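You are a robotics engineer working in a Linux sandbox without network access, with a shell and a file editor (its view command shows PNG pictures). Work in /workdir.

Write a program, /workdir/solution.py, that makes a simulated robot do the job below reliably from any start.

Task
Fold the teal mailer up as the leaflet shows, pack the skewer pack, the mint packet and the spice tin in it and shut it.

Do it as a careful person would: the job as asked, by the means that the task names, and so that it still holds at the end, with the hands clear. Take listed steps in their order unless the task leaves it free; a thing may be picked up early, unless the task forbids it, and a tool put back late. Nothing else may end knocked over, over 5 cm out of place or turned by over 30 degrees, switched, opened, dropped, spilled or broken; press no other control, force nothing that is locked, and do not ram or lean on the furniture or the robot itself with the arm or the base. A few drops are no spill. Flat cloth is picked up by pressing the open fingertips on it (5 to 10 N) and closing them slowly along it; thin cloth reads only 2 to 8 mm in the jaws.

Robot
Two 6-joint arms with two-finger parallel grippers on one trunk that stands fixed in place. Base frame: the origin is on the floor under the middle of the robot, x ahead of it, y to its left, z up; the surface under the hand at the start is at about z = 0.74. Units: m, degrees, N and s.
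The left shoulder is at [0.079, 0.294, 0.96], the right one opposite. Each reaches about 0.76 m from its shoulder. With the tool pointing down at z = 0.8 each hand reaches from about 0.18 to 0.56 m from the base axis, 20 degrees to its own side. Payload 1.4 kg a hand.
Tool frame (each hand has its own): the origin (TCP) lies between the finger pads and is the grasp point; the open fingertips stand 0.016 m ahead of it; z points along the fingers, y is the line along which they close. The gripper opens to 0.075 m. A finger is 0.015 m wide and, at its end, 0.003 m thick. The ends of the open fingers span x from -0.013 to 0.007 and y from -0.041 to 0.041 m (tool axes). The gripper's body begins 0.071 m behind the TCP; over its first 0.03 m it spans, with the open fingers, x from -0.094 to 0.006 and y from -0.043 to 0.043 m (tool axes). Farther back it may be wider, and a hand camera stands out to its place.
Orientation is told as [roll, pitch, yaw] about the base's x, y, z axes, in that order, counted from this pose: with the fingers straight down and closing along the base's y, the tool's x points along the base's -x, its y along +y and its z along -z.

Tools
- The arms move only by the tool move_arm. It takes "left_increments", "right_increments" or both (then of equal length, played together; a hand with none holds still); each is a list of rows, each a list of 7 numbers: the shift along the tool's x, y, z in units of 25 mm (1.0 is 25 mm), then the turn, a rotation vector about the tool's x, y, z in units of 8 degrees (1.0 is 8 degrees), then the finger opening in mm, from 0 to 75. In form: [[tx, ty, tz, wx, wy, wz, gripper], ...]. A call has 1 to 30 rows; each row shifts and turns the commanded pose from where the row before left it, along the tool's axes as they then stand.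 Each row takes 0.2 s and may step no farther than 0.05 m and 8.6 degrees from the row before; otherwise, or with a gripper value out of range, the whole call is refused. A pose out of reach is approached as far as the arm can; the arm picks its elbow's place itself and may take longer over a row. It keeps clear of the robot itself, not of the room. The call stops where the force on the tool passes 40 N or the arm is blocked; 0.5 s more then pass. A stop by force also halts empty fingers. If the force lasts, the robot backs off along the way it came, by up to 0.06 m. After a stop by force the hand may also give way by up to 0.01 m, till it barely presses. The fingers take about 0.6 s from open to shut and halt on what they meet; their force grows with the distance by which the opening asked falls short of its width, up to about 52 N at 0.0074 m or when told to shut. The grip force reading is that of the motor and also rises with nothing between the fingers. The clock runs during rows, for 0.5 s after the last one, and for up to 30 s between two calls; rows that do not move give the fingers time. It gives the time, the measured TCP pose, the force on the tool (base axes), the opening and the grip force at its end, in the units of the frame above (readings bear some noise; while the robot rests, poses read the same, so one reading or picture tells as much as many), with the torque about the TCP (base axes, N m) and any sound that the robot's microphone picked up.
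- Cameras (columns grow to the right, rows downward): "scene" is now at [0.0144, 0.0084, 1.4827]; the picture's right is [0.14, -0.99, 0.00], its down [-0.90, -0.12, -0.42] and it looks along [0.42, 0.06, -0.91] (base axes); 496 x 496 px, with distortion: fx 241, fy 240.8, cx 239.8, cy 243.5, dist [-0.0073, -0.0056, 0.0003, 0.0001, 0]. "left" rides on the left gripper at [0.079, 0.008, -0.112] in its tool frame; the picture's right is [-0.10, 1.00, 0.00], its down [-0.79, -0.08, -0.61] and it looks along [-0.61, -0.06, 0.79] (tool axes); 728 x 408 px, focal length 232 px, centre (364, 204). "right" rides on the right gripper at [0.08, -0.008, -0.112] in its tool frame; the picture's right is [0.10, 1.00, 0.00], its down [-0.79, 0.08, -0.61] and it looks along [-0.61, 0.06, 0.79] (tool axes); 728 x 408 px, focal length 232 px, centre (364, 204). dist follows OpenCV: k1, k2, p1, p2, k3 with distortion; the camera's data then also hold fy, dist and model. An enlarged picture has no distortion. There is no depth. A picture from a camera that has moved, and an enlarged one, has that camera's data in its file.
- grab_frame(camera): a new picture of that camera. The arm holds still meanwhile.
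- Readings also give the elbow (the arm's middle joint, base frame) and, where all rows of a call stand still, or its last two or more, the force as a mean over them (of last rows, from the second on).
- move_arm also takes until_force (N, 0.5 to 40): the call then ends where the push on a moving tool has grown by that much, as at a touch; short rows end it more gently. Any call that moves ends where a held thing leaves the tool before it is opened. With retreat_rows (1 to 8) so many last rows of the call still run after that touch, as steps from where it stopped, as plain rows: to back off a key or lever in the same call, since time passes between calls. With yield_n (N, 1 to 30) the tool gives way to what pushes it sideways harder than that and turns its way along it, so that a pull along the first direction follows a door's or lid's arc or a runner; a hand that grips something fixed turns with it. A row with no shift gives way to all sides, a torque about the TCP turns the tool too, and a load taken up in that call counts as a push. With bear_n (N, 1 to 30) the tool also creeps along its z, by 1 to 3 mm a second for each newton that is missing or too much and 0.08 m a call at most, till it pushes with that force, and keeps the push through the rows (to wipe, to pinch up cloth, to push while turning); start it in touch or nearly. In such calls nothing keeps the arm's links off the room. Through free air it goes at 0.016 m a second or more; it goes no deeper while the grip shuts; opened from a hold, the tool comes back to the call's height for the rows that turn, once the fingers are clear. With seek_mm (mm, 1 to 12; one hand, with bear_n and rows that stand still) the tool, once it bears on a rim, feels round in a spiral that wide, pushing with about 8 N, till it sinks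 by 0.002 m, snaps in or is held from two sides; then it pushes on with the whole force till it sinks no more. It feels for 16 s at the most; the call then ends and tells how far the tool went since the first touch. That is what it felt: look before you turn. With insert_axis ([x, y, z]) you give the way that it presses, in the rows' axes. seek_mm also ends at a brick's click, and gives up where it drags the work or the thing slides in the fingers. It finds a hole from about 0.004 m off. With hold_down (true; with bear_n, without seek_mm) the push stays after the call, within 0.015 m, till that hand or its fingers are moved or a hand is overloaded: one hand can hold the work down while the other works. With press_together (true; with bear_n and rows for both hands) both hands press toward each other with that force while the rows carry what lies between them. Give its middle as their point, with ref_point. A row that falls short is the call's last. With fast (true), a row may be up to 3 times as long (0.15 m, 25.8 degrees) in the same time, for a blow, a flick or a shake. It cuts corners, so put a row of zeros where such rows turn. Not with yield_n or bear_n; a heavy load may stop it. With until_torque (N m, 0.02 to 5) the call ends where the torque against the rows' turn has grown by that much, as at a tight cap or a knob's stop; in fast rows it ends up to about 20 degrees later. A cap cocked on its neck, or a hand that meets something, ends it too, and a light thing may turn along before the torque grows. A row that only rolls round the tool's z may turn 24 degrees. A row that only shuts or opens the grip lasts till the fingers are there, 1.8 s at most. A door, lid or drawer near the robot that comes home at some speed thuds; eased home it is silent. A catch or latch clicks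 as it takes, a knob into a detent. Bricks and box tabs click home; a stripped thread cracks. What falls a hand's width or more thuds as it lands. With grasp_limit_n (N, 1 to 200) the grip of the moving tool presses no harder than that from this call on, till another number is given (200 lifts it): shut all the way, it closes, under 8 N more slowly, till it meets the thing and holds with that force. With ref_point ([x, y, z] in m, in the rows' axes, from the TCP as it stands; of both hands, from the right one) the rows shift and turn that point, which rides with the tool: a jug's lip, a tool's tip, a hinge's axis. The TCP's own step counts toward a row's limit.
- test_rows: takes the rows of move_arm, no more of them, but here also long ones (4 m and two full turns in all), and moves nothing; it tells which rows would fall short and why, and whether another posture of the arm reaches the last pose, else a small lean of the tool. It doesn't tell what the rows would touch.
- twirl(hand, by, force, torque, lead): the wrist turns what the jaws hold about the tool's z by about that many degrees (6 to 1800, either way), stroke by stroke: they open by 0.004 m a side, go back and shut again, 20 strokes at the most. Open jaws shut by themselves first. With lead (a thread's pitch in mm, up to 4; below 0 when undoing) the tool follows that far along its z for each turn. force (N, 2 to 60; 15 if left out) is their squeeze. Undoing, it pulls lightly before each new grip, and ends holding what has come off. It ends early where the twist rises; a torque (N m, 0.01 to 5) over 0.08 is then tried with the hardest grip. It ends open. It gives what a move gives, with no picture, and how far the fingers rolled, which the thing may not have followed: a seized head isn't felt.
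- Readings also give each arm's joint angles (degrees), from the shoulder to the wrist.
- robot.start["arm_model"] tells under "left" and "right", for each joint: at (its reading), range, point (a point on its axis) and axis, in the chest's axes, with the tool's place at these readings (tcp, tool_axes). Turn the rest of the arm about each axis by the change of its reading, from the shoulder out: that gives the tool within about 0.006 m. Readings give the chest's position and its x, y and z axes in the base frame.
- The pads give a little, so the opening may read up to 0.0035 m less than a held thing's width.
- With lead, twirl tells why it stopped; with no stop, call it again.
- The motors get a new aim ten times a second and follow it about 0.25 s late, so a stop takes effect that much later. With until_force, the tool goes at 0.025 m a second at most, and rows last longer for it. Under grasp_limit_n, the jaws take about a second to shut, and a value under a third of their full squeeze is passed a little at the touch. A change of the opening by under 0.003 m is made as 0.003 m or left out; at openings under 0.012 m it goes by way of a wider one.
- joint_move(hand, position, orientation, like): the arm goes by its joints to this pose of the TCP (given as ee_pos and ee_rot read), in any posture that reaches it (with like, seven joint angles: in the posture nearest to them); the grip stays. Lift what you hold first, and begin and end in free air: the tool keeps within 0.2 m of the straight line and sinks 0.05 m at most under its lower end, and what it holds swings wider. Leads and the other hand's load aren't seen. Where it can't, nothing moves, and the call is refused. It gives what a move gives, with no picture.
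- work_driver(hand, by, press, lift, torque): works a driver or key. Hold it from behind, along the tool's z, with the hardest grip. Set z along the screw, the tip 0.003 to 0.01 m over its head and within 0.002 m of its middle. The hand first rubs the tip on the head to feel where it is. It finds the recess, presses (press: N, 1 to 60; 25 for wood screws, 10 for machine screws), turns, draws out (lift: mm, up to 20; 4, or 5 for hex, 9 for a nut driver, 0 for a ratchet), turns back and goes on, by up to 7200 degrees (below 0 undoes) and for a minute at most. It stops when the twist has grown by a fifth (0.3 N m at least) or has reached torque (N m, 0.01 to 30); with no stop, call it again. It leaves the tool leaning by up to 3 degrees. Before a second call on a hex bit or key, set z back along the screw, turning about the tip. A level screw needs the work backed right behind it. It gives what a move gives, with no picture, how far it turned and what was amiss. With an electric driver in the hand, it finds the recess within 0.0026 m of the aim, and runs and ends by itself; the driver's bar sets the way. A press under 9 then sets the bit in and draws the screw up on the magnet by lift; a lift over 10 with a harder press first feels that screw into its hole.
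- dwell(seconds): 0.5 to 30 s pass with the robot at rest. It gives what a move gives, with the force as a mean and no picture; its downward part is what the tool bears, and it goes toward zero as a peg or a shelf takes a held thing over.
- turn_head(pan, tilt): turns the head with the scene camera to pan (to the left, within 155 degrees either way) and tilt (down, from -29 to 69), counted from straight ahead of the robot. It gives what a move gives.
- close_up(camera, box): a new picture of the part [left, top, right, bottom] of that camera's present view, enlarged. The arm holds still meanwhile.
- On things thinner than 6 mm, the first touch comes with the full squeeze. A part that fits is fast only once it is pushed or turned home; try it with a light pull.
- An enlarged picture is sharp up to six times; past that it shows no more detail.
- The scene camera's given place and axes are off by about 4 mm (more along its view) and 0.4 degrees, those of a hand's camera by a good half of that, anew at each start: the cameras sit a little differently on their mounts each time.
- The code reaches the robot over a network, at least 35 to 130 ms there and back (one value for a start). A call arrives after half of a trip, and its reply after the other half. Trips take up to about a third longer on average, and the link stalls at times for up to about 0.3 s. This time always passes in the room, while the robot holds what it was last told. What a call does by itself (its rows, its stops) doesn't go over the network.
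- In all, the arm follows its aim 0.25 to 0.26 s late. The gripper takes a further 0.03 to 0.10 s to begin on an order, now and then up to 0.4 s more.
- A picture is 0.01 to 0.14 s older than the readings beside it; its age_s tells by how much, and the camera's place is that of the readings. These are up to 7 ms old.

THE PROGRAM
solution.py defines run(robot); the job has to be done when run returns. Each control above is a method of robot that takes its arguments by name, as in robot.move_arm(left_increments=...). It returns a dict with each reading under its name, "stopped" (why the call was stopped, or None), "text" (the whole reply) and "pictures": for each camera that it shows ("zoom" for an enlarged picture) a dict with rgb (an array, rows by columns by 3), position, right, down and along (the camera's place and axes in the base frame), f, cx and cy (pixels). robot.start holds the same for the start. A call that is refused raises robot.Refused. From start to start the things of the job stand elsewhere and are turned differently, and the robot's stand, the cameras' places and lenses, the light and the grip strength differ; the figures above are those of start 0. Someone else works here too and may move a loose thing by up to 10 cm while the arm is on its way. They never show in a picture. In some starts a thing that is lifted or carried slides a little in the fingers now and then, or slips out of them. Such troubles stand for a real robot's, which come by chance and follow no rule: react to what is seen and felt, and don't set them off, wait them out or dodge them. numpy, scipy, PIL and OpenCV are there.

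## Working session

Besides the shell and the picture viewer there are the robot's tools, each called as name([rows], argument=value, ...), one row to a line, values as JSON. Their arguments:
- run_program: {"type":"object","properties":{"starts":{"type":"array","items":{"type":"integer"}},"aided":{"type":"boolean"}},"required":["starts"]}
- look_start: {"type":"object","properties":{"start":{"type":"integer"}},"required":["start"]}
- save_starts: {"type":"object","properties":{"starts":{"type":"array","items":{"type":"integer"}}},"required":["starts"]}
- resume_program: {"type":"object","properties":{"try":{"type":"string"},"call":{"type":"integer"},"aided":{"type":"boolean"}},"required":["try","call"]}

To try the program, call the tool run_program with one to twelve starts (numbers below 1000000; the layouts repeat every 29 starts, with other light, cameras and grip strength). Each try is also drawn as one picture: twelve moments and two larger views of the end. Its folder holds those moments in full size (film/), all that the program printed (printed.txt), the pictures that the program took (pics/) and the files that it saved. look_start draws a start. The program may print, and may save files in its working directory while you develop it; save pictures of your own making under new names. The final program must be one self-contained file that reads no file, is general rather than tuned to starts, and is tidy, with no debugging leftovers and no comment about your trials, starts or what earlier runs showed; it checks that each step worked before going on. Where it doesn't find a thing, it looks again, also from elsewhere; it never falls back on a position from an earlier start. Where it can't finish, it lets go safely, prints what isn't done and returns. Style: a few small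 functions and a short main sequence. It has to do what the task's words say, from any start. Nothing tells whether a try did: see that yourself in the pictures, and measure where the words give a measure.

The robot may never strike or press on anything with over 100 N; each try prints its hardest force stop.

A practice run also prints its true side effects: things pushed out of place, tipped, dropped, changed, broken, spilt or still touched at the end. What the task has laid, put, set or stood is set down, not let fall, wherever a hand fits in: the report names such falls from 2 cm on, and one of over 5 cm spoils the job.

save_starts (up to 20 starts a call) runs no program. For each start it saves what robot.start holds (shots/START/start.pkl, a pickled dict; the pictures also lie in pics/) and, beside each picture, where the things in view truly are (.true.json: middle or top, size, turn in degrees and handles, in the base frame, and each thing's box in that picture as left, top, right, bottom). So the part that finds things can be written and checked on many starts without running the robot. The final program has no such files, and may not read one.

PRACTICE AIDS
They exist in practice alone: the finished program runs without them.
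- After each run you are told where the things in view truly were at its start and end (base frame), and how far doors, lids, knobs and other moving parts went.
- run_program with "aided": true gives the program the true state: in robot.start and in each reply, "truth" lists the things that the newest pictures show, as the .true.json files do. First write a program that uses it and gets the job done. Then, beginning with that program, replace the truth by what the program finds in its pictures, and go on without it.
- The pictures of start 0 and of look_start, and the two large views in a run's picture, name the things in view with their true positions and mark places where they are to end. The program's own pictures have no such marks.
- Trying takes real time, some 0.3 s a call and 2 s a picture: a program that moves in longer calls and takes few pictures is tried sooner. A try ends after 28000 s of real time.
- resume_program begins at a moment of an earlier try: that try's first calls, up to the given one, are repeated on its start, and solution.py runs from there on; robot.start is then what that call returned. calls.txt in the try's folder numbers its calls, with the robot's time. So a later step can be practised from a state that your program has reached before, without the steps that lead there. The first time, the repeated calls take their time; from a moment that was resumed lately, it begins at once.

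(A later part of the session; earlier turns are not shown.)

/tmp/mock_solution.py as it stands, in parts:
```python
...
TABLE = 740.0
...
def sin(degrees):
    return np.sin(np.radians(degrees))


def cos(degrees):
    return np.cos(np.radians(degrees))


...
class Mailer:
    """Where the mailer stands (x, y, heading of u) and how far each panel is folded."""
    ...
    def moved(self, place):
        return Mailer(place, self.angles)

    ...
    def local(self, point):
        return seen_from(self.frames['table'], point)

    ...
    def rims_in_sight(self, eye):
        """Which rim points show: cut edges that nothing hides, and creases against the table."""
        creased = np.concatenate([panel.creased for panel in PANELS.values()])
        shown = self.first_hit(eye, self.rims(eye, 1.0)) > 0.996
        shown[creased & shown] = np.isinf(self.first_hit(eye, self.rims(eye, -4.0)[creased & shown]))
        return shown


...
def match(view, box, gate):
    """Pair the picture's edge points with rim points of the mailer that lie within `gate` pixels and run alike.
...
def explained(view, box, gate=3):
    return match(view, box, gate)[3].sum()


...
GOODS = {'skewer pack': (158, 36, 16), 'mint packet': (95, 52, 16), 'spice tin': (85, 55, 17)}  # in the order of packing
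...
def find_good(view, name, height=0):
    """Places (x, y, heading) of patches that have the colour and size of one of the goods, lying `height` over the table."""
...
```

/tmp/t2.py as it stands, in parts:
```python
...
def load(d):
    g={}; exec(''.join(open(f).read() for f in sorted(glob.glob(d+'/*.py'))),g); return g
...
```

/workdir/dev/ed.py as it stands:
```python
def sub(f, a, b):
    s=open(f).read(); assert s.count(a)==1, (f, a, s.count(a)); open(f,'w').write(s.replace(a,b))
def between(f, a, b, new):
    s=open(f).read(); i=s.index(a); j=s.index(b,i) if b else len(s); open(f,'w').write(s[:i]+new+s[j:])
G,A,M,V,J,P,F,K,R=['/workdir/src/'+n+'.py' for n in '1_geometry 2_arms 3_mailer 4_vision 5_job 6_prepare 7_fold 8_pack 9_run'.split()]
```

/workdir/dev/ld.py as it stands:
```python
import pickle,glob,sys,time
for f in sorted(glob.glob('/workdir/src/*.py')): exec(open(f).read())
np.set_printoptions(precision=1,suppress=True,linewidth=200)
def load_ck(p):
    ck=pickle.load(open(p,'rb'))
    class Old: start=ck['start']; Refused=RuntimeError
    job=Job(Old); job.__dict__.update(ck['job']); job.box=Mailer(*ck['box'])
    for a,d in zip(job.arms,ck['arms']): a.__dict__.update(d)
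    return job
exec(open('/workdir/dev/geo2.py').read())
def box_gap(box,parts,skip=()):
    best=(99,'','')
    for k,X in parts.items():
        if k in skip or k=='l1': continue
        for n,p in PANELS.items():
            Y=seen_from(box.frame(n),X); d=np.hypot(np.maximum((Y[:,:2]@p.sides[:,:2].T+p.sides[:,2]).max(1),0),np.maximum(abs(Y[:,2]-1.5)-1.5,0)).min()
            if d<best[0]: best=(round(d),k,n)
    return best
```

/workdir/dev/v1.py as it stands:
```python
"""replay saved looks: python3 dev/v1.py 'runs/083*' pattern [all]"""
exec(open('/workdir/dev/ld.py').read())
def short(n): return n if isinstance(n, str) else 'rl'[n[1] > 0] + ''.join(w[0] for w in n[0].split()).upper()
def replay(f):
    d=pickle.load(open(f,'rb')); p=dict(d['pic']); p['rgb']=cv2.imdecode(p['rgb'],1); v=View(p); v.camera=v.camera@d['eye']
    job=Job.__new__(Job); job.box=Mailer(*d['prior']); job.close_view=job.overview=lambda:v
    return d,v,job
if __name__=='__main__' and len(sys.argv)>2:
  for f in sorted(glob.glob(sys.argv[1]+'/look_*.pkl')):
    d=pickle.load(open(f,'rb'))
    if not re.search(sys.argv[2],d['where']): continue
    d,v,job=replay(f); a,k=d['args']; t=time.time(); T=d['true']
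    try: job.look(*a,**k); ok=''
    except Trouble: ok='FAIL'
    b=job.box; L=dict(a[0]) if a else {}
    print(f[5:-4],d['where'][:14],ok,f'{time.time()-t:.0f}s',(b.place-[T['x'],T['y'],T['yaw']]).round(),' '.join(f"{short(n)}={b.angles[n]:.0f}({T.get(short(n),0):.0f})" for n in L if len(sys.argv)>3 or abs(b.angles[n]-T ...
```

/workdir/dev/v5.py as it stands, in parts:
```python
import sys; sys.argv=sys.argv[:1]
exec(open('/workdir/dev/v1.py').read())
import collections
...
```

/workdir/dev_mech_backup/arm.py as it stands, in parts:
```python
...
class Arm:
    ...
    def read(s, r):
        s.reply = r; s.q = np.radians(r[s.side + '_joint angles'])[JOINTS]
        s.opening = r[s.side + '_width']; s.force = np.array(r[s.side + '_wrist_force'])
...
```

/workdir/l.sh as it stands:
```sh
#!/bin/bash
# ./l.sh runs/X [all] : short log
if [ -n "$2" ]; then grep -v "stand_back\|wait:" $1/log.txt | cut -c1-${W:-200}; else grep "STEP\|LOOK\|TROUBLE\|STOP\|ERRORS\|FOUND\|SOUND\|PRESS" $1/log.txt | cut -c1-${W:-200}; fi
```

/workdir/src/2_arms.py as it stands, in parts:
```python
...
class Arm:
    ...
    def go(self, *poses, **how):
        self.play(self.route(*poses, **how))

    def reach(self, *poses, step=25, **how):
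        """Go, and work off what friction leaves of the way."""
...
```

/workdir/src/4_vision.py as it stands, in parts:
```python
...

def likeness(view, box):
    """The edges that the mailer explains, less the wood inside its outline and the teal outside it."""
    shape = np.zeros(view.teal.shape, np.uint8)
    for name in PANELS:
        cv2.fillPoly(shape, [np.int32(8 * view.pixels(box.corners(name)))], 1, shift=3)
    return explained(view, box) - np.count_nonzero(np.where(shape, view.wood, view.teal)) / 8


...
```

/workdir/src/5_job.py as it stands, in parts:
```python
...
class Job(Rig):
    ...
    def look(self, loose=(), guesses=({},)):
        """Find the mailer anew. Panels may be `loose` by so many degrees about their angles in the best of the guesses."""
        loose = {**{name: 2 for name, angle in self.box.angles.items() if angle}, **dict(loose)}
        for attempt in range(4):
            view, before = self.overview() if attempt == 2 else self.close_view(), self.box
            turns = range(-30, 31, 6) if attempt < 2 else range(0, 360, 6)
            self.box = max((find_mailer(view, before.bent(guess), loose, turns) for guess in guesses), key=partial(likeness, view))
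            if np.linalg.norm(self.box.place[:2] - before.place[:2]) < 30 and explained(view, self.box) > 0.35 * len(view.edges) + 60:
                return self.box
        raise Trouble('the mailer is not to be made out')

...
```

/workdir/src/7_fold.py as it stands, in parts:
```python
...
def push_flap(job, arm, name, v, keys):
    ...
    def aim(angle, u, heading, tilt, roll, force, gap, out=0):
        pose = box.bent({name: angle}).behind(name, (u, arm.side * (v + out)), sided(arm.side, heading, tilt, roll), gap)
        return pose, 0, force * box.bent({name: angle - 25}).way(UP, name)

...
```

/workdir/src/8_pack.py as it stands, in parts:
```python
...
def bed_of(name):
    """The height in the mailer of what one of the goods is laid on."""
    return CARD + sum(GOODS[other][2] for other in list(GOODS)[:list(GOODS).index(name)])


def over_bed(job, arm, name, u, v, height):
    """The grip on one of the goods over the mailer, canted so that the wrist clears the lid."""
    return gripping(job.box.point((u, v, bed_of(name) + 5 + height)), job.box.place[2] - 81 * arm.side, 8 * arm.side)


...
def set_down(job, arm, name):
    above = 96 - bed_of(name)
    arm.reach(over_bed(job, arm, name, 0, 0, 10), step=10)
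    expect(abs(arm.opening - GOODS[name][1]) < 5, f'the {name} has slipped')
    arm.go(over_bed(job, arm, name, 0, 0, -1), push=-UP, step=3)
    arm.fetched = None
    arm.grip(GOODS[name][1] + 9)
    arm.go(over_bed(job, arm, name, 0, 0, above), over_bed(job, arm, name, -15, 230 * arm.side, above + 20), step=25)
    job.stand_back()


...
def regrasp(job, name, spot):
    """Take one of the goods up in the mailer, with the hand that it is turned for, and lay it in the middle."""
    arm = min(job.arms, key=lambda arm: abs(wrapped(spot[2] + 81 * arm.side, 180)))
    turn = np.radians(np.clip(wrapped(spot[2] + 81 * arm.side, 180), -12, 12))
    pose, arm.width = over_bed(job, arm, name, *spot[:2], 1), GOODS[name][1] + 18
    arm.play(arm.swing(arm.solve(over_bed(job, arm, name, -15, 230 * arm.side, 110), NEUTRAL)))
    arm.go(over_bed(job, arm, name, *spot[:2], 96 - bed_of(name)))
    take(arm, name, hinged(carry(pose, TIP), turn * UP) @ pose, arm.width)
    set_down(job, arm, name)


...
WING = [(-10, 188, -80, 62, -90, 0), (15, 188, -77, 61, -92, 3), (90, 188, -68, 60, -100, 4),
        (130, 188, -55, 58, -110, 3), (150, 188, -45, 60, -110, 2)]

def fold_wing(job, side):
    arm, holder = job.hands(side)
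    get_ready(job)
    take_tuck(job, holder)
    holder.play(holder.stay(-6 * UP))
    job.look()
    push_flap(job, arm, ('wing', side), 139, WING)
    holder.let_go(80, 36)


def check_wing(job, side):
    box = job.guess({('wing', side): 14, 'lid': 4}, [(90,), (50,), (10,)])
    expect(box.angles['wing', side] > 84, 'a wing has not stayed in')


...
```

```bash
cd /workdir; cat > dev/fin.py <<'EOF'
import sys,glob,pickle,numpy as np
for d in sorted(glob.glob(sys.argv[1])):
    fs=sorted(glob.glob(d+'/look_*.pkl'))
    if not fs: continue
    T=pickle.load(open(fs[-1],'rb'))['true']; a=np.radians(T['yaw']); R=np.array([[np.cos(a),np.sin(a)],[-np.sin(a),np.cos(a)]])
    s=''
    for k in ('sk','mi','sp'):
        p=R@[T[k+'x']-T['x'],T[k+'y']-T['y']]; s+=f" {k} u{p[0]:.0f} v{p[1]:.0f} z{T[k+'z']-740:.0f} w{(T[k+'w']-T['yaw'])%180:.0f} t{T[k+'t']:.0f} |"
    print(d[5:].ljust(12),s,' '.join(f'{k}={T[k]:.0f}' for k in ('front','back','lid','tuck','lW','rW','lT','lI','rT','rI')))
EOF
python3 dev/fin.py 'runs/084*'; ./l.sh runs/084_start24 all | sed -n '/STEP 11/,/STEP 12/p' | cut -c1-150 | grep -v "LOOK"
```

```text
084_start0    sk u-2 v-5 z11 w82 t0 | mi u3 v5 z27 w100 t0 | sp u1 v6 z43 w99 t0 | front=89 back=91 lid=91 tuck=88 lW=89 rW=89 lT=82 lI=97 rT=86 rI=93
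084_start13   sk u-1 v-3 z11 w81 t0 | mi u-4 v5 z27 w99 t0 | sp u-4 v2 z43 w99 t0 | front=89 back=91 lid=91 tuck=88 lW=89 rW=94 lT=83 lI=96 rT=80 rI=100
084_start14   sk u-1 v-1 z11 w82 t0 | mi u0 v4 z27 w100 t0 | sp u1 v2 z43 w99 t0 | front=89 back=91 lid=91 tuck=88 lW=89 rW=89 lT=80 lI=100 rT=89 rI=90
084_start16   sk u0 v-4 z11 w81 t0 | mi u3 v6 z27 w100 t0 | sp u4 v1 z43 w100 t0 | front=89 back=91 lid=91 tuck=88 lW=89 rW=89 lT=81 lI=98 rT=85 rI=94
084_start22   sk u-2 v-4 z11 w81 t0 | mi u2 v3 z27 w99 t0 | sp u3 v5 z43 w100 t0 | front=89 back=91 lid=91 tuck=88 lW=89 rW=89 lT=80 lI=100 rT=84 rI=95
084_start24   sk u-1 v-3 z11 w82 t0 | mi u9 v-1 z27 w94 t0 | sp u-1 v-0 z43 w102 t0 | front=89 back=91 lid=91 tuck=88 lW=90 rW=91 lT=80 lI=99 rT=86 rI=94
084_start25   sk u-3 v-3 z11 w80 t0 | mi u-3 v6 z27 w98 t0 | sp u-6 v3 z43 w98 t0 | front=89 back=91 lid=91 tuck=88 lW=89 rW=89 lT=81 lI=99 rT=92 rI=87
084_start3    sk u-3 v-3 z11 w81 t0 | mi u2 v1 z27 w99 t0 | sp u1 v2 z43 w98 t0 | front=88 back=91 lid=91 tuck=88 lW=89 rW=91 lT=73 lI=106 rT=85 rI=94
084_start6    sk u-4 v-5 z11 w81 t0 | mi u7 v-1 z27 w93 t0 | sp u-2 v-2 z43 w99 t0 | front=89 back=91 lid=91 tuck=88 lW=89 rW=89 lT=82 lI=97 rT=92 rI=87
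084_start8    sk u-2 v-5 z11 w82 t0 | mi u-2 v6 z27 w100 t0 | sp u-0 v3 z43 w100 t0 | front=89 back=91 lid=91 tuck=88 lW=89 rW=89 lT=82 lI=97 rT=83 rI=97
979 STEP 11 pack the skewer pack
  990 fetch:1444<pack:1471 R p50,-429,84 e-5,5,-1 w75 F-7,3,0 |
  991 reach:253<take:1409 R p50,-429,27 e-4,5,0 w75 F1,-1,2 |
  992 reach:263<take:1409 R p55,-434,28 e1,0,1 w75 F1,0,4 |
  993 reach:263<take:1409 R p56,-435,28 e2,-1,1 w75 F1,1,3 |
  993 reach:263<take:1409 R p53,-434,26 e-1,0,-1 w75 F-1,1,2 |
  994 reach:263<take:1409 R p52,-433,26 e-2,1,-1 w75 F0,0,3 |
  996 reach:253<take:1410 R p52,-434,4 e-2,0,-1 w75 F0,1,4 |
  996 reach:263<take:1410 R p57,-433,6 e2,1,1 w75 F6,-4,-2 |
  997 reach:263<take:1410 R p53,-434,4 e-1,0,-1 w75 F7,-3,-3 |
  998 reach:263<take:1410 R p52,-434,4 e-2,0,-1 w75 F-1,0,-4 |
  999 reach:263<take:1410 R p57,-435,8 e3,-1,3 w75 F-2,1,-3 |
  1003 grip:293<take:1411 R p61,-435,9 e7,-1,4 w35 F0,0,0 |
  1007 fetch:1446<pack:1471 R p-14,-225,40 e1,0,-2 w35 F2,0,-5 | skx=411 sky=-244 skz=780 skw=78
  1010 fetch:1449<pack:1471 R p1,4,101 e1,4,0 w35 F-8,-6,-2 | skx=432 sky=-16 skz=840 skt=9
  1013 reach:253<set_down:1418 R p0,0,18 e0,0,0 w35 F-1,0,3 | skx=430 sky=-19 skz=757
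  1014 set_down:1420<fetch:1450 R p0,1,13 e0,1,6 w35 F2,1,10 | skz=753
  1016 grip:293<set_down:1422 R p0,1,15 e0,1,8 w45 F0,-1,0 | skz=751 skt=0
  1020 set_down:1423<fetch:1450 R p-17,-232,120 e-2,-2,-1 w45 F7,1,-1 | x=431
TROUBLE the skewer pack does not lie in the middle check_packed:1481
  1027 ease:281<retreat:1618 L p-301,539,230 e-1,2,9 w0 F1,1,-2 |
  1028 grip:293<retreat:1619 L p-301,539,230 e-1,2,9 w14 F1,2,-2 |
  1029 retreat:1620 L p-297,540,262 e2,5,1 w14 F-4,-5,-5 |
  1030 ease:281<lift:284 L p-299,535,261 e1,0,1 w14 F-4,-7,-6 |
  1031 lift:285<retreat:1622 L p-302,531,341 e-2,-4,11 w14 F0,-3,-3 |
  1032 ease:281<retreat:1618 R p-253,-521,221 e0,-2,1 w45 F0,1,-3 |
  1034 grip:293<retreat:1619 R p-253,-521,221 e0,-2,1 w59 F1,0,-4 |
  1035 retreat:1620 R p-250,-526,259 e3,-5,0 w59 F-2,6,-4 |
  1036 ease:281<lift:284 R p-252,-521,260 e1,-1,1 w59 F-2,6,-4 |
  1037 lift:285<retreat:1622 R p-253,-523,332 e0,-2,3 w59 F0,0,-5 |
  1045 regrasp:1458<pack:1473 R p-15,-227,116 e0,3,-2 w54 F1,0,4 |
  1047 regrasp:1459<pack:1473 R p8,-6,98 e5,2,-3 w54 F-7,-5,-2 |
  1048 reach:253<take:1409 R p0,-10,27 e-3,-3,-4 w54 F0,0,2 |
  1049 reach:263<take:1409 R p4,-8,30 e1,-1,-1 w54 F-2,-2,-3 |
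  1050 reach:263<take:1409 R p5,-8,32 e2,0,1 w54 F-2,-2,-3 |
  1051 reach:263<take:1409 R p-1,-10,29 e-4,-2,-2 w54 F5,4,-3 |
  1052 reach:263<take:1409 R p7,-6,33 e4,2,2 w54 F-3,-2,-3 |
  1053 reach:253<take:1410 R p10,-3,24 e7,5,15 w54 F-1,-1,7 |
  1054 reach:263<take:1410 R p9,-2,23 e6,6,14 w54 F-1,-2,11 |
  1055 reach:263<take:1410 R p9,-2,23 e6,6,14 w54 F2,0,15 |
  1056 reach:263<take:1410 R p10,-3,22 e7,5,13 w54 F1,1,15 |
  1056 reach:263<take:1410 R p9,-2,22 e6,6,13 w54 F2,0,14 |
  1060 grip:293<take:1411 R p-1,-3,18 e-4,5,9 w0 F-2,0,12 | x=439 y=-12 skx=443 skw=80
TROUBLE the fingers missed the skewer pack take:1413<regrasp:1460
  1062 ease:281<retreat:1618 L p-303,536,214 e-3,0,-6 w14 F0,0,2 |
  1063 grip:293<retreat:1619 L p-303,536,214 e-3,0,-6 w28 F0,1,2 |
  1064 retreat:1620 L p-298,542,259 e1,7,-1 w28 F-4,-6,-5 |
  1065 ease:281<lift:284 L p-300,537,259 e0,2,-1 w28 F-4,-6,-4 |
  1066 lift:285<retreat:1622 L p-301,534,339 e-2,-1,9 w28 F0,-3,-4 |
  1067 ease:281<retreat:1618 R p-1,-2,18 e-4,6,9 w0 F-2,-1,13 |
  1069 grip:293<retreat:1619 R p5,-2,19 e2,5,10 w14 F-2,0,12 |
  1070 retreat:1620 R p-13,-29,35 e-8,-8,-11 w14 F6,5,-2 | x=433 y=-17 skx=437 sky=-26
  1071 ease:281<lift:284 R p-14,-29,36 e-10,-9,-10 w14 F5,5,-2 |
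  1072 lift:285<retreat:1622 R p3,-15,123 e7,6,6 w14 F0,0,-3 |
TROUBLE the skewer pack does not lie in the middle check_packed:1481
  1081 ease:281<retreat:1618 L p-291,552,218 e-2,2,-2 w28 F0,0,4 |
  1082 grip:293<retreat:1619 L p-291,552,218 e-2,2,-3 w42 F0,1,2 |
  1083 retreat:1620 L p-286,555,261 e2,6,0 w42 F-4,-5,-4 |
  1084 ease:281<lift:284 L p-289,550,261 e0,1,1 w42 F-4,-5,-5 |
  1086 lift:285<retreat:1622 L p-289,545,343 e-1,-4,13 w42 F-1,-2,-4 |
  1087 ease:281<retreat:1618 R p-271,-497,217 e-3,10,-2 w14 F3,-6,2 |
  1088 grip:293<retreat:1619 R p-271,-497,217 e-3,9,-2 w28 F3,-5,3 |
  1089 retreat:1620 R p-264,-513,255 e4,-5,-5 w28 F-2,6,-3 |
  1090 ease:281<lift:284 R p-266,-508,255 e2,0,-4 w28 F-2,7,-5 |
  1092 lift:285<retreat:1622 R p-268,-504,334 e0,4,5 w28 F0,2,-5 |
  1100 regrasp:1458<pack:1473 R p-25,-231,104 e-10,-1,-14 w54 F1,1,3 | lid=-1
  1101 regrasp:1459<pack:1473 R p6,-6,97 e-2,3,-4 w54 F-8,-5,-1 |
  1102 reach:253<take:1409 R p-3,-14,19 e-11,-5,-12 w54 F0,0,4 | back=90 x=431 skx=434
  1103 reach:263<take:1409 R p4,-11,26 e-4,-3,-5 w54 F-1,0,-6 |
  1104 reach:263<take:1409 R p13,-4,34 e5,4,3 w54 F-1,0,-3 |
  1105 reach:263<take:1409 R p8,-7,32 e0,1,1 w54 F7,6,-4 |
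  1106 reach:263<take:1409 R p7,-9,31 e-2,0,0 w54 F5,5,-3 |
  1107 reach:253<take:1410 R p9,-7,8 e1,1,-1 w54 F0,2,4 |
  1108 reach:263<take:1410 R p9,-7,9 e1,1,0 w54 F7,7,-2 |
  1109 reach:263<take:1410 R p9,-8,10 e1,1,1 w54 F6,5,-4 |
  1110 reach:263<take:1410 R p7,-8,8 e-1,0,-1 w54 F2,2,3 |
  1112 grip:293<take:1411 R p3,-11,7 e-5,-2,-2 w36 F1,2,4 | x=433 y=-19
  1113 reach:253<set_down:1418 R p-4,-5,12 e-4,-5,-6 w36 F8,5,-5 | skx=427 sky=-24 skz=754
  1114 reach:263<set_down:1418 R p-2,-3,15 e-2,-3,-3 w36 F0,-1,-4 | skx=429 sky=-22 skz=758
  1115 reach:263<set_down:1418 R p2,1,19 e2,1,1 w36 F2,0,-5 | skx=433 sky=-19 skz=761
  1116 reach:263<set_down:1418 R p-1,1,19 e-1,1,1 w36 F4,3,-4 | skx=430
  1117 reach:263<set_down:1418 R p0,-1,18 e0,-1,0 w36 F-2,0,3 |
  1118 set_down:1420<regrasp:1461 R p-2,-2,7 e-2,-2,0 w36 F-2,-1,6 | skx=428 skz=751
  1120 grip:293<set_down:1422 R p0,-2,8 e0,-2,1 w45 F0,1,0 | x=431
  1124 set_down:1423<regrasp:1461 R p-8,-232,126 e7,-2,5 w45 F8,0,1 |
1129 STEP 12 pack the mint packet
```

```bash
cd /workdir; cat src/2_arms.py | sed -n '1,200p'
```

```text
# ---------------------------------------------------------------- arms

JOINTS = [0, 1, 3, 4, 5, 6]
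FRICTION = np.radians([[0.32, 1.0, 0.65, 1.2, 0.9, 0.9], [-0.52, -1.2, -1.15, -1.0, -1.1, -1.2]])  # lag, either way
STIFFNESS = np.array([80e3, 80e3, 80e3, 10e3, 10e3, 10e3])  # N mm a radian
MARGIN = np.radians([[3], [-3]])
NEUTRAL = np.radians([0, 10, 90, 70, 90, 0])


class Arm:
    """One soft arm. It truly stands off its readings by `errors` (six joint angles and a shift). It is led by its
    joints: the order runs ahead of the aim by the joints' friction and by the give that makes the wanted push.

    A route is a list of (joints, opening, push)."""

    def __init__(self, rig, name):
        self.rig, self.name, self.side = rig, name, 1 if name == 'left' else -1
        model, chest = rig.reply['arm_model'][name], 1000 * np.array(rig.reply['chest position'])
        self.zero, self.limits = np.radians(model['at'])[JOINTS], np.radians(model['range'])[JOINTS].T
        self.pivots = 1000 * np.array(model['point'])[JOINTS] + chest
        self.axes = np.array([axis / np.linalg.norm(axis) for axis in np.array(model['axis'])[JOINTS]])
        self.tool = frame(1000 * np.array(model['tcp']) + chest, turning(turn_of(np.array(model['tool_axes']).T)))
        self.errors, self.friction, self.width = np.zeros(9), FRICTION.copy(), self.opening
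        self.mount, self.fetched = None, None  # the camera's pose on the hand; where the thing in the hand was taken
        self.reset(rig.reply)

    def reset(self, reply):
        axes = Rotation.from_euler('xyz', reply[self.name + '_ee_rot'], degrees=True).as_matrix() * [-1, 1, -1]
        self.order = frame(1000 * np.array(reply[self.name + '_ee_pos']), axes)
        self.aim, self.sent, self.push = self.joints, self.joints, NONE
        self.drift, self.extra = np.zeros(6), np.zeros(6)

    @property
    def joints(self):
        return np.radians(self.rig.reply[self.name + '_joint angles'])[JOINTS]

    @property
    def opening(self):
        return 1000 * self.rig.reply[self.name + '_width']

    @property
    def pose(self):
        return self.truly(self.joints, self.errors)

    @property
    def goal(self):
        return self.truly(self.aim, self.errors)

    def off(self, joints):
        """How far the fingertips are from where these joints would put them."""
        return np.linalg.norm(carry(self.pose, TIP) - carry(self.truly(joints, self.errors), TIP))

    def truly(self, joints, errors):
        return shifted(self.forward(joints + errors[:6])[0], errors[6:])

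    def forward(self, joints, point=NONE):
        """The tool's pose, and the Jacobian of one of its points."""
        link, axes, pivots = np.eye(4), [], []
        for axis, pivot, angle in zip(self.axes, self.pivots, joints - self.zero):
            axes.append(link[:3, :3] @ axis)
            pivots.append(carry(link, pivot))
            link = link @ hinged(pivot, axis * angle)
        pose = link @ self.tool
        return pose, np.hstack([np.cross(axes, carry(pose, point) - pivots), axes]).T

    def solve(self, pose, joints, slack=25):
        """Joints that put the fingertips where `pose` has them, with the hand turned at most `slack` off it."""
        low, high = self.limits + MARGIN
        joints, weight = np.clip(joints, low, high), np.array([1, 1, 1, 10, 10, 10])
        for damping in np.r_[np.full(25, 0.1), np.geomspace(0.1, 3000, 35)]:
            now, jacobian = self.forward(joints + self.errors[:6], TIP)
            miss = np.r_[carry(pose, TIP) - carry(now, TIP) - self.errors[6:], turn_of(pose[:3, :3] @ now[:3, :3].T)]
            jacobian *= weight[:, None]
            for _ in range(2):
                step = np.linalg.solve(jacobian.T @ jacobian + damping * np.eye(6), jacobian.T @ (miss * weight))
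                jacobian[:, ((joints <= low) & (step < 0)) | ((joints >= high) & (step > 0))] = 0
            if np.abs(step).max() < 1e-4:
                break
            joints = np.clip(joints + step * min(1, 0.2 / np.abs(step).max()), low, high)
        expect(np.linalg.norm(miss[:3]) < 1 and np.linalg.norm(miss[3:]) < np.radians(slack), 'a pose is out of reach')
        return joints

    def rows(self, joints, width, push):
        """Take up a new aim; gives the pose to order for it."""
        self.drift = np.clip(self.drift + (joints - self.aim) / np.radians(0.05), -1, 1)
        self.aim, self.width, self.push = joints, width, push
        lead = np.where(self.drift > 0, self.friction[0], -self.friction[1]) * self.drift
        give = self.forward(joints)[1][:3].T @ push / STIFFNESS
        self.sent = np.clip(joints + lead + give + self.extra, *(self.limits + MARGIN / 4))
        return self.forward(self.sent)[0]

    def route(self, *poses, width=None, push=NONE, step=40, turn=8):
        last, joints, route = self.goal, self.aim, []
        self.extra = np.zeros(6)
        for pose in poses:
            for between in line(last, pose, step, turn):
                joints = self.solve(between, joints)
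                route.append((joints, self.width if width is None else width, push))
            last = pose
        return route

    def swing(self, joints):
        """A route by the joints, for long ways through free air."""
        self.extra = np.zeros(6)
        count = int(np.abs(joints - self.aim).max() / 0.12) + 2
        return [(between, self.width, NONE) for between in np.linspace(self.aim, joints, count)[1:]]

    def stay(self, push=None, width=None, rows=1):
        """A route that only changes the push or the opening."""
        return [(self.aim, self.width if width is None else width, self.push if push is None else push)] * rows

    def play(self, route):
        self.rig.play({self: route})

    def go(self, *poses, **how):
        self.play(self.route(*poses, **how))

    def reach(self, *poses, step=25, **how):
        """Go, and work off what friction leaves of the way."""
        before = self.joints
        self.go(*poses, step=step, turn=6, **how)
        for _ in range(4):
            short, moved, before = self.aim - self.joints, self.joints - before, self.joints
            for j in np.flatnonzero((np.abs(self.drift) == 1) & (np.maximum(moved * self.drift, short * self.drift) > 0.002)):
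                way = int(self.drift[j] < 0)
                self.friction[way, j] = FRICTION[way, j] + np.clip(self.sent[j] - before[j] - FRICTION[way, j], -0.025, 0.025)
            shift, vector = step_between(self.pose, self.goal)
            if np.linalg.norm(shift) < 1.2 and np.linalg.norm(vector) < 0.014:
                break
            self.drift = np.where(np.abs(short) > 0.0015, np.sign(short), self.drift)
            self.play(self.stay())

    def lean_in(self, gain):
        self.extra = np.clip(self.extra + gain * (self.aim - self.joints), -0.1, 0.1)

    def insist(self, times=3, gain=0.9, rows=1):
        """Lean harder where a load keeps the hand from its aim."""
        for _ in range(times):
            self.lean_in(gain)
            self.play(self.stay(rows=rows))

    def press(self, pose, force, gap=14):
        """Come down gently on a pose, and bear on it."""
        self.reach(shifted(pose, gap * UP), step=20)
        self.play(self.route(pose, step=4) + [(self.solve(pose, self.aim), self.width, -n * UP) for n in (1, 2, 3, force)])

    def ease(self):
        self.extra = np.zeros(6)
        self.play(self.stay(self.push / 2) + self.stay(NONE))

    def lift(self, height=100):
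        self.ease()
        self.go(shifted(self.goal, height * UP))

    def pinch(self, what, push=NONE):
        self.play(self.stay(push, 0, rows=4))
        expect(1 < self.opening < 6, f'the fingers missed the {what}')

    def grip(self, width, limit=200):
        self.width = width
        self.rig.move('move_arm', grasp_limit_n=limit, **{self.name + '_increments': [[0] * 6 + [width]] * 3})

    def let_go(self, back=60, width=40):
        self.ease()
        self.play(self.stay(width=width, rows=2))
        self.go(drawn_back(self.goal, back), step=20)

    def follow(self, keys, aim, steps, burst=30, gain=0):
        """Move through key rows of numbers; aim(*row) gives (pose, opening, push) for any row between them."""
        route, joints, keys = [], self.aim, np.array(keys, float)
        for a, b in zip(keys, keys[1:]):
            for row in np.linspace(a, b, int((np.abs(b - a) / steps).max()) + 2)[1:]:
                pose, width, push = aim(*row)
                joints = self.solve(pose, joints)
                route.append((joints, width, push))
        self.extra = np.zeros(6)
        for i in range(0, len(route), burst):
            self.play(route[i:i + burst])
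            self.lean_in(gain)

    def glide(self, keys, aim):
        """Follow the keys in six rows from each to the next."""
        for pair in zip(keys, keys[1:]):
            self.follow(pair, aim, np.abs(np.subtract(*pair)) / 5.5 + 1e-3)


class Rig:
    """Both arms, and the robot's latest reply."""

    def __init__(self, robot):
        self.robot, self.reply, self.clicks = robot, robot.start, 0
        self.left, self.right = self.arms = Arm(self, 'left'), Arm(self, 'right')

    def hands(self, side):
        """The hand of that side, and the other one."""
        return self.arms[::side]

    def call(self, control, **arguments):
        try:
```

```bash
cd /workdir; cat > dev/v6.py <<'EOF'
import sys; pat=sys.argv[1]; sys.argv=sys.argv[:1]
exec(open('/workdir/dev/v1.py').read())
for f in sorted(glob.glob(pat+'/look_*.pkl')):
    d=pickle.load(open(f,'rb'))
    if 'check_packed' not in d['where']: continue
    d,v,job=replay(f); b=Mailer(*d['got']); T=d['true']; tb=b.moved([T['x'],T['y'],T['yaw']]); s=''
    for name in GOODS:
        k=name[:2]; t=tb.local([T[k+'x'],T[k+'y'],TABLE])[:2]
        if np.abs(t).max()<60: last=name,t
    name,t=last
    for p in find_good(v,name,bed_of(name)):
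        e=b.local([*p[:2],TABLE])[:2]
        if np.abs(e).max()<70: s+=f' est {e.round()} err {(e-t).round()}'
    print(f[9:-4].ljust(18),name[:6],t.round(),s)
EOF
python3 dev/v6.py 'runs/084*' | sort -k2,2 -s
```

```text
start0/look_0831   mint p [3. 6.]  est [0. 6.] err [-3. -0.]
start3/look_0850   mint p [0. 2.]  est [-1.  3.] err [-1.  1.]
start6/look_0946   mint p [-0.  3.]  est [0. 3.] err [1. 0.]
start8/look_0937   mint p [-1.  6.]  est [-3.  7.] err [-2.  1.]
start0/look_0793   skewer [ 0. -4.]  est [-2. -4.] err [-2. -0.]
start3/look_0812   skewer [-3. -3.]  est [-2. -2.] err [1. 1.]
start6/look_0862   skewer [ -1. -10.]  est [  1. -10.] err [3. 0.]
start6/look_0908   skewer [-2. -5.]  est [-1. -4.] err [1. 1.]
start8/look_0903   skewer [-2. -5.]  est [-2. -4.] err [0. 1.]
start0/look_0892   spice  [2. 6.]  est [1. 5.] err [-1. -1.]
start3/look_0887   spice  [1. 3.]  est [1. 3.] err [ 0. -0.]
start6/look_0984   spice  [ 0. -2.]  est [ 0. -1.] err [0. 1.]
start8/look_0975   spice  [0. 2.]  est [-1.  2.] err [-1.  0.]
start13/look_0853  mint p [-3.  6.]  est [-2.  6.] err [1. 0.]
start14/look_1060  mint p [0. 3.]  est [-3.  3.] err [-3.  0.]
start16/look_0954  mint p [2. 6.]  est [-2.  7.] err [-4.  1.]
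start22/look_0936  mint p [1. 4.]  est [-1.  5.] err [-2.  1.]
start24/look_1173  mint p [-0.  4.]  est [-1.  4.] err [-1.  0.]
start25/look_0969  mint p [0. 6.]  est [-1.  6.] err [-1.  0.]
start13/look_0814  skewer [-1. -3.]  est [ 2. -2.] err [3. 1.]
start14/look_1016  skewer [-2. -2.]  est [ 0. -2.] err [2. 0.]
start16/look_0914  skewer [-2. -5.]  est [-3. -5.] err [-1.  0.]
start22/look_0898  skewer [-3. -4.]  est [-2. -3.] err [0. 1.]
start24/look_1025  skewer [-2. -8.]  est [ 3. -8.] err [4. 0.]
start24/look_1080  skewer [ 4. -9.]  est [ 7. -8.] err [2. 1.]
start24/look_1129  skewer [-3. -2.]  est [ 1. -2.] err [4. 0.]
start25/look_0872  skewer [-1. -3.]  est [ 2. -3.] err [3. 0.]
start13/look_0889  spice  [-3.  2.]  est [-1.  3.] err [2. 1.]
start14/look_1101  spice  [1. 0.]  est [1. 0.] err [-0.  0.]
start16/look_0995  spice  [2. 1.]  est [0. 0.] err [-2. -1.]
start22/look_0973  spice  [2. 4.]  est [0. 5.] err [-1.  0.]
start24/look_1213  spice  [-3.  1.]  est [-1.  1.] err [2. 0.]
start25/look_1006  spice  [-3.  3.]  est [-0.  3.] err [3. 0.]
```

```bash
cd /workdir
python3 - <<'EOF'
exec(open('dev/ed.py').read())
sub(V,'''def likeness(view, box):''','''def share_seen(view, box):
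    """The share of the mailer's rims in sight that the picture shows."""
    rims, _, _, weight = match(view, box, 3)
    return len(set(rims[weight > 0.4])) / box.rims_in_sight(view.camera[:3, 3]).sum()


def likeness(view, box):''')
sub(J,"explained(view, self.box) > 0.35 * len(view.edges) + 60","share_seen(view, self.box) > 0.35")
sub(A,"for _ in range(4):\n            short, moved","for correction in range(7):\n            short, moved")
sub(A,"if np.linalg.norm(shift) < 1.2 and np.linalg.norm(vector) < 0.014:","if np.linalg.norm(shift) < 1.2 + 0.3 * correction and np.linalg.norm(vector) < 0.014 + 0.003 * correction:")
sub(F,"angle - 25}","angle - 12}")
sub(K,"(130, 188, -55, 58, -110, 3), (150, 188, -45, 60, -110, 2)]","(130, 188, -55, 58, -110, 3), (155, 188, -45, 60, -110, 3)]")
sub(K,"('wing', side), 139, WING","('wing', side), 134, WING")
sub(K,"box.angles['wing', side] > 84","box.angles['wing', side] > 82")
sub(K,"""    above = 96 - bed_of(name)
    arm.reach(over_bed(job, arm, name, 0, 0, 10), step=10)""","""    above, v = 96 - bed_of(name), -3.5 * arm.side  # a thing comes to lie a little toward the arm
    arm.reach(over_bed(job, arm, name, 0, v, 10), step=10)""")
sub(K,"arm.go(over_bed(job, arm, name, 0, 0, -1), push","arm.go(over_bed(job, arm, name, 0, v, -1), push")
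sub(K,"arm.go(over_bed(job, arm, name, 0, 0, above), over_bed(job, arm, name, -15, 230","arm.go(over_bed(job, arm, name, 0, v, above), over_bed(job, arm, name, -15, 230")
sub(K,"*spot[:2], 1), GOODS[name][1] + 18","*spot[:2], 1), min(GOODS[name][1] + 26, 73)")
EOF
cat src/6_prepare.py; sed -n '200,260p' src/2_arms.py
```

```text
# ---------------------------------------------------------------- making room

HOME = np.array([432.0, 0.0, 0.0])  # where both hands work best on the mailer
HANDS_ROOM = [(-130, -330, 0), (-130, 330, 0), (80, 330, 0), (80, -330, 0)]


def footprint(*boxes, margin=0):
    shape = stencil([box.corners(name) for box in boxes for name in PANELS])
    return cv2.dilate(shape, np.ones((1 + 2 * int(margin / CELL),) * 2))


def clash(a, b):
    return np.count_nonzero(a & b)


def outward(arm, points):
    """How far from the arm's shoulder points lie, and in which direction."""
    way = np.asarray(points)[..., :2] - arm.pivots[0, :2]
    return np.linalg.norm(way, axis=-1), bearing(way.T).T


def slide(job, tracks):
    """Press fingertips on a flat thing and slide it slowly along with them; `tracks` gives each arm's points.

    The finger with the longer way to go presses harder."""
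    poses, routes = {}, {}
    ways = {arm: np.linalg.norm(np.diff(track, axis=0), axis=1).sum() for arm, track in tracks.items()}
    for arm, track in tracks.items():
        far, heading = outward(arm, track)
        tilt = np.interp(far.max(), [440, 550, 700], [5, 22, 52])
        lean = leaning(heading.mean(), tilt, 80 * arm.side * (tilt > 25 or len(tracks) == 1))
        points = np.vstack([np.linspace(a, b, 3, endpoint=False) for a, b in zip(track, track[1:])] + [track[-1]])
        poses[arm], arm.width = [tool(point, *lean) for point in points], 0
    job.play({arm: arm.swing(arm.solve(shifted(poses[arm][0], 110 * UP), NEUTRAL)) for arm in tracks})
    for arm in tracks:
        force = 4 + 5.5 * ways[arm] / max(ways.values())
        arm.press(poses[arm][0], force, 18)
        joints, routes[arm] = arm.aim, []
        for pose, ahead in zip(poses[arm], np.gradient([carry(pose, TIP) for pose in poses[arm]], axis=0)):
            joints = arm.solve(pose, joints)
            routes[arm].append((joints, 0, force * (0.55 * ahead / (np.linalg.norm(ahead) + 0.2) - UP)))
    with suppress(Trouble):  # a finger that drops off an edge can stop the arm
        job.play(routes)
    for arm in tracks:
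        arm.lift()
    job.stand_back()


def parking_spot(job, name, arm, taken):
    """The nearest spot for one of the goods that is free and within the arm's easy reach."""
    place = job.goods[name]
    others = stencil([outline_of(other, where, 22) for other, where in job.goods.items() if other != name])
    unfit, in_the_way = taken | others | ~job.table, others | footprint(job.box)

    def cost(spot):
        there = [*spot, place[2]]
        way = cv2.convexHull(np.float32([*outline_of(name, place), *outline_of(name, there)])[:, :2].copy())[:, 0]
        awkward = max(0, outward(arm, spot)[0] - 440, 265 - spot[0], 360 - np.hypot(spot[0], max(0, abs(spot[1]) - 280)))
        return (10 * clash(stencil([outline_of(name, there, 10)]), unfit) + 2 * clash(stencil([way]), in_the_way)
                + 10 * awkward + np.linalg.norm(spot - place[:2]))

    spots = [np.array([x, arm.side * y]) for x in range(280, 500, 15) for y in range(160, 620, 15)]
    best = min(spots, key=cost)
    return best if cost(best) < cost(place[:2]) - 120 else None


def park(job, name, taken):
    """Slide one of the goods off the taken part of the table and into reach; gives the arm on its side."""
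    for _ in range(8):
        place = job.find(name)
        arm = job.left if place[1] > job.box.place[1] else job.right
        spot = parking_spot(job, name, arm, taken)
        if spot is None:
            return arm
        ends = [(*point, TABLE + GOODS[name][2] - 5) for point in (place[:2], spot)]
        slide(job, {arm: np.linspace(*ends, int(np.linalg.norm(spot - place[:2]) / 14) + 2)})
    raise Trouble(f'the {name} does not go out of the way')


def obstacles(job):
    return (~job.table & (CHART[..., 0] > job.edge + 60)) | (CHART[..., 0] < 110)


def hindrance(job, place, margin):
    """How badly the blank lies there for folding: near obstacles, or with its front edge just at the table's."""
    box = Mailer(place)
    inside = box.point((-131.5, PRY_AT, 0))[0] - job.edge
    return 10 * clash(footprint(box, margin=margin), obstacles(job)) + 300 * (-6 - margin < inside < 14 + margin)


def flat_place(job):
    """Where the flat blank is to lie, with its lid away from the robot."""
    def cost(place):
        x, y, heading = place
        return hindrance(job, place, 12) + 3 * abs(x - 425 + y / 4) + y + 8 * abs(heading - y / 16)

    return np.array(min(product(range(385, 441, 5), range(0, 131, 10), range(0, 11, 2)), key=cost))


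def way_to(job, place):
    """The blank at short steps from where it lies to `place`, on a bow that passes the obstacles."""
    start, end = job.box.point((62, 0, 0)), job.box.moved(place).point((62, 0, 0))
    turn, blocked = wrapped(place[2] - job.box.place[2]), obstacles(job)

    def way(bow):
        shares = np.linspace(0, 1, int(max(np.linalg.norm(end - start) / 10, abs(turn) / 3)) + 2)
        centres = start + np.outer(shares, end - start) + np.outer(sin(180 * shares), bow)
        return [job.box.moved([*(centre - 62 * level(heading))[:2], heading])
                for centre, heading in zip(centres, job.box.place[2] + shares * turn)]

    return way(min(product((0, -35, -70), (0, 40, 80, 120), [0]),
                   key=lambda bow: 5 * clash(footprint(*way(bow), margin=8), blocked) + np.linalg.norm(bow)))


def free_card(box):
    """Points well inside the panels that lie flat, and well away from those that stand."""
    lying = [box.corners(name) for name in PANELS if box.corners(name)[:, 2].max() < TABLE + 14]
    standing = [box.corners(name) for name in PANELS if box.corners(name)[:, 2].max() >= TABLE + 14]
    free = cv2.erode(stencil(lying), np.ones((9, 9))) > cv2.dilate(stencil(standing), np.ones((33, 33)))
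    points = np.array([*product(range(-115, 310, 20), range(-230, 231, 20), [CARD - 1])])
    return points[sample(free, cells(box.point(points))) > 0.5]


def longest_stroke(job, way):
    """Tracks of two fingertips, far apart, that slide the mailer as far as they can along a way."""
    contacts = free_card(way[0])
    tracks = np.array([box.point(contacts) for box in way])
    room = CELL * sample(cv2.distanceTransform(np.uint8(~obstacles(job)), cv2.DIST_L2, 3), cells(tracks))
    far, heading = np.swapaxes([outward(arm, tracks) for arm in job.arms], 0, 1)
    fit = (230 < far) & (far < 600) & (np.abs(heading) < 50) & (tracks[..., 0] > max(295, job.edge + 30)) & (room > 60)
    apart = np.linalg.norm(contacts[:, None] - contacts, axis=2)
    fit = fit[0, :, :, None] & fit[1, :, None] & (tracks[:, :, None, 1] - tracks[:, None, :, 1] > 190) & (apart > 280)
    fit = np.logical_and.accumulate(fit)
    strain = (fit * np.maximum(far[0, :, :, None], far[1, :, None])).max(0)
    pair = np.unravel_index(np.argmax(fit.sum(0) + np.minimum(apart, 380) / 100 - np.maximum(strain - 440, 0) ** 2 / 1500), apart.shape)
    count = fit[:, pair[0], pair[1]].sum()
    expect(count > 1, 'the blank is out of reach')
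    return {arm: tracks[:count, contact] for arm, contact in zip(job.arms, pair)}


def shove(job, way):
    """Slide the flat blank along a way, as far as one stroke goes."""
    tracks = longest_stroke(job, way)
    slide(job, tracks)
    job.box = way[int(0.7 * len(tracks[job.left]))]


def haul(job, way):
    """Pinch the standing front wall from above, and lead the mailer along a way by it."""
    arm = job.left if way[0].place[1] > way[-1].place[1] else job.right
    poses = [box.pinching('front', (-112, 0), -25 * arm.side, arm.side) for box in way]
    arm.width = 40
    arm.play(arm.swing(arm.solve(shifted(drawn_back(poses[0], 60), [0, 90 * arm.side, 30]), NEUTRAL)))
    arm.go(drawn_back(poses[0], 60))
    arm.reach(drawn_back(poses[0], 26))
    arm.reach(poses[0], step=8)
    arm.pinch('front wall')
    arm.reach(*poses[1:], step=6)
    job.box = way[-1]
    arm.let_go()
    arm.go(shifted(arm.goal, [0, 90 * arm.side, 30]))
    job.stand_back()


def bring(job, place, good_enough):
    """Slide the goods aside and the mailer to a place."""
    job.stand_back()
    for _ in range(20):
        job.look()
        way = way_to(job, place)
        taken = footprint(*way[1:], margin=12) | stencil([box.point(HANDS_ROOM) for box in (way[-1], Mailer(HOME))])
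        for name in job.unpacked:
            with suppress(Trouble):  # the card may hide it for now
                job.find(name)
        for name in list(job.goods):
            park(job, name, taken)
        if good_enough(job.look().place):
            return
        (haul if job.box.angles['front'] > 55 else shove)(job, way_to(job, place))
    raise Trouble('the mailer does not go to its place')


def make_room(job):
    place = flat_place(job)
    bring(job, place, lambda now: (np.abs(now - place) < [10, 15, 3]).all() and hindrance(job, now, 4) <= hindrance(job, place, 12))


def centre(job):
    bring(job, HOME, lambda now: (np.abs(now - HOME) < [10, 14, 3]).all())


def get_ready(job, flat=False):
    """Bring the mailer back if it is off its place, and put the hands beside it."""
    place, slack, remedy = (flat_place(job), [22, 30, 7], make_room) if flat else (HOME, [18, 24, 6], centre)
    if (np.abs(job.box.place - place) > slack).any():
        remedy(job)
    job.stand_by()
        try:
            return getattr(self.robot, control)(**arguments)
        except self.robot.Refused as refusal:
            raise Trouble(f'{control} was refused: {refusal}') from refusal

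    def move(self, control, **arguments):
        self.reply = self.call(control, **arguments)
        self.clicks += str(self.reply.get('heard')).count('click')
        return self.reply

    def wait(self, seconds):
        self.move('dwell', seconds=seconds)

    def play(self, routes, patience=3):
        """Play routes of one or both arms together. They go on after a stop that leaves them on their course."""
        rows, source = {arm: [] for arm in routes}, []
        for i in range(max(map(len, routes.values()))):
            orders = {arm: arm.rows(*route[min(i, len(route) - 1)]) for arm, route in routes.items()}
            count = max(len(line(arm.order, order, 48, 8.4)) for arm, order in orders.items())
            source += [i] * count
            for arm, order in orders.items():
                for pose in line(arm.order, order, 48, 8.4, count):
                    shift, vector = step_between(arm.order, pose)
                    rows[arm].append([*(shift / 25).tolist(), *(np.degrees(vector) / 8).tolist(), min(float(arm.width), 75.0)])
                    arm.order = pose
        for first in range(0, len(source), 30):
            reply = self.move('move_arm', **{arm.name + '_increments': rows[arm][first:first + 30] for arm in rows})
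            stop = reply['stopped'] or ', '.join(key for key in reply if 'reach' in key)
            if stop:
                self.relax(routes)
                row = re.search(r'row (\d+)', stop)
                done = source[min(first + (int(row[1]) if row else 30), len(source)) - 1]
                rest = {arm: route[done:] or route[-1:] for arm, route in routes.items()}
                jolted = 'force' in stop and all(arm.off(route[0][0]) < 25 for arm, route in rest.items())
                expect(patience and (jolted or 'left the tool' in stop), f'the arm stopped: {stop}')
                self.play(rest, patience - 1)
                return

    def relax(self, stopped):
        """Order both arms to where they are; one that only held something down then bears on it again."""
        holding = {arm: arm.stay() for arm in self.arms if arm not in stopped and arm.push.any()}
        for arm in self.arms:
            reply = self.reply
            with suppress(Trouble):
                self.move('joint_move', hand=arm.name, position=reply[arm.name + '_ee_pos'],
                          orientation=reply[arm.name + '_ee_rot'], like=reply[arm.name + '_joint angles'])
            arm.reset(reply)
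        if holding:
            self.play(holding)
```

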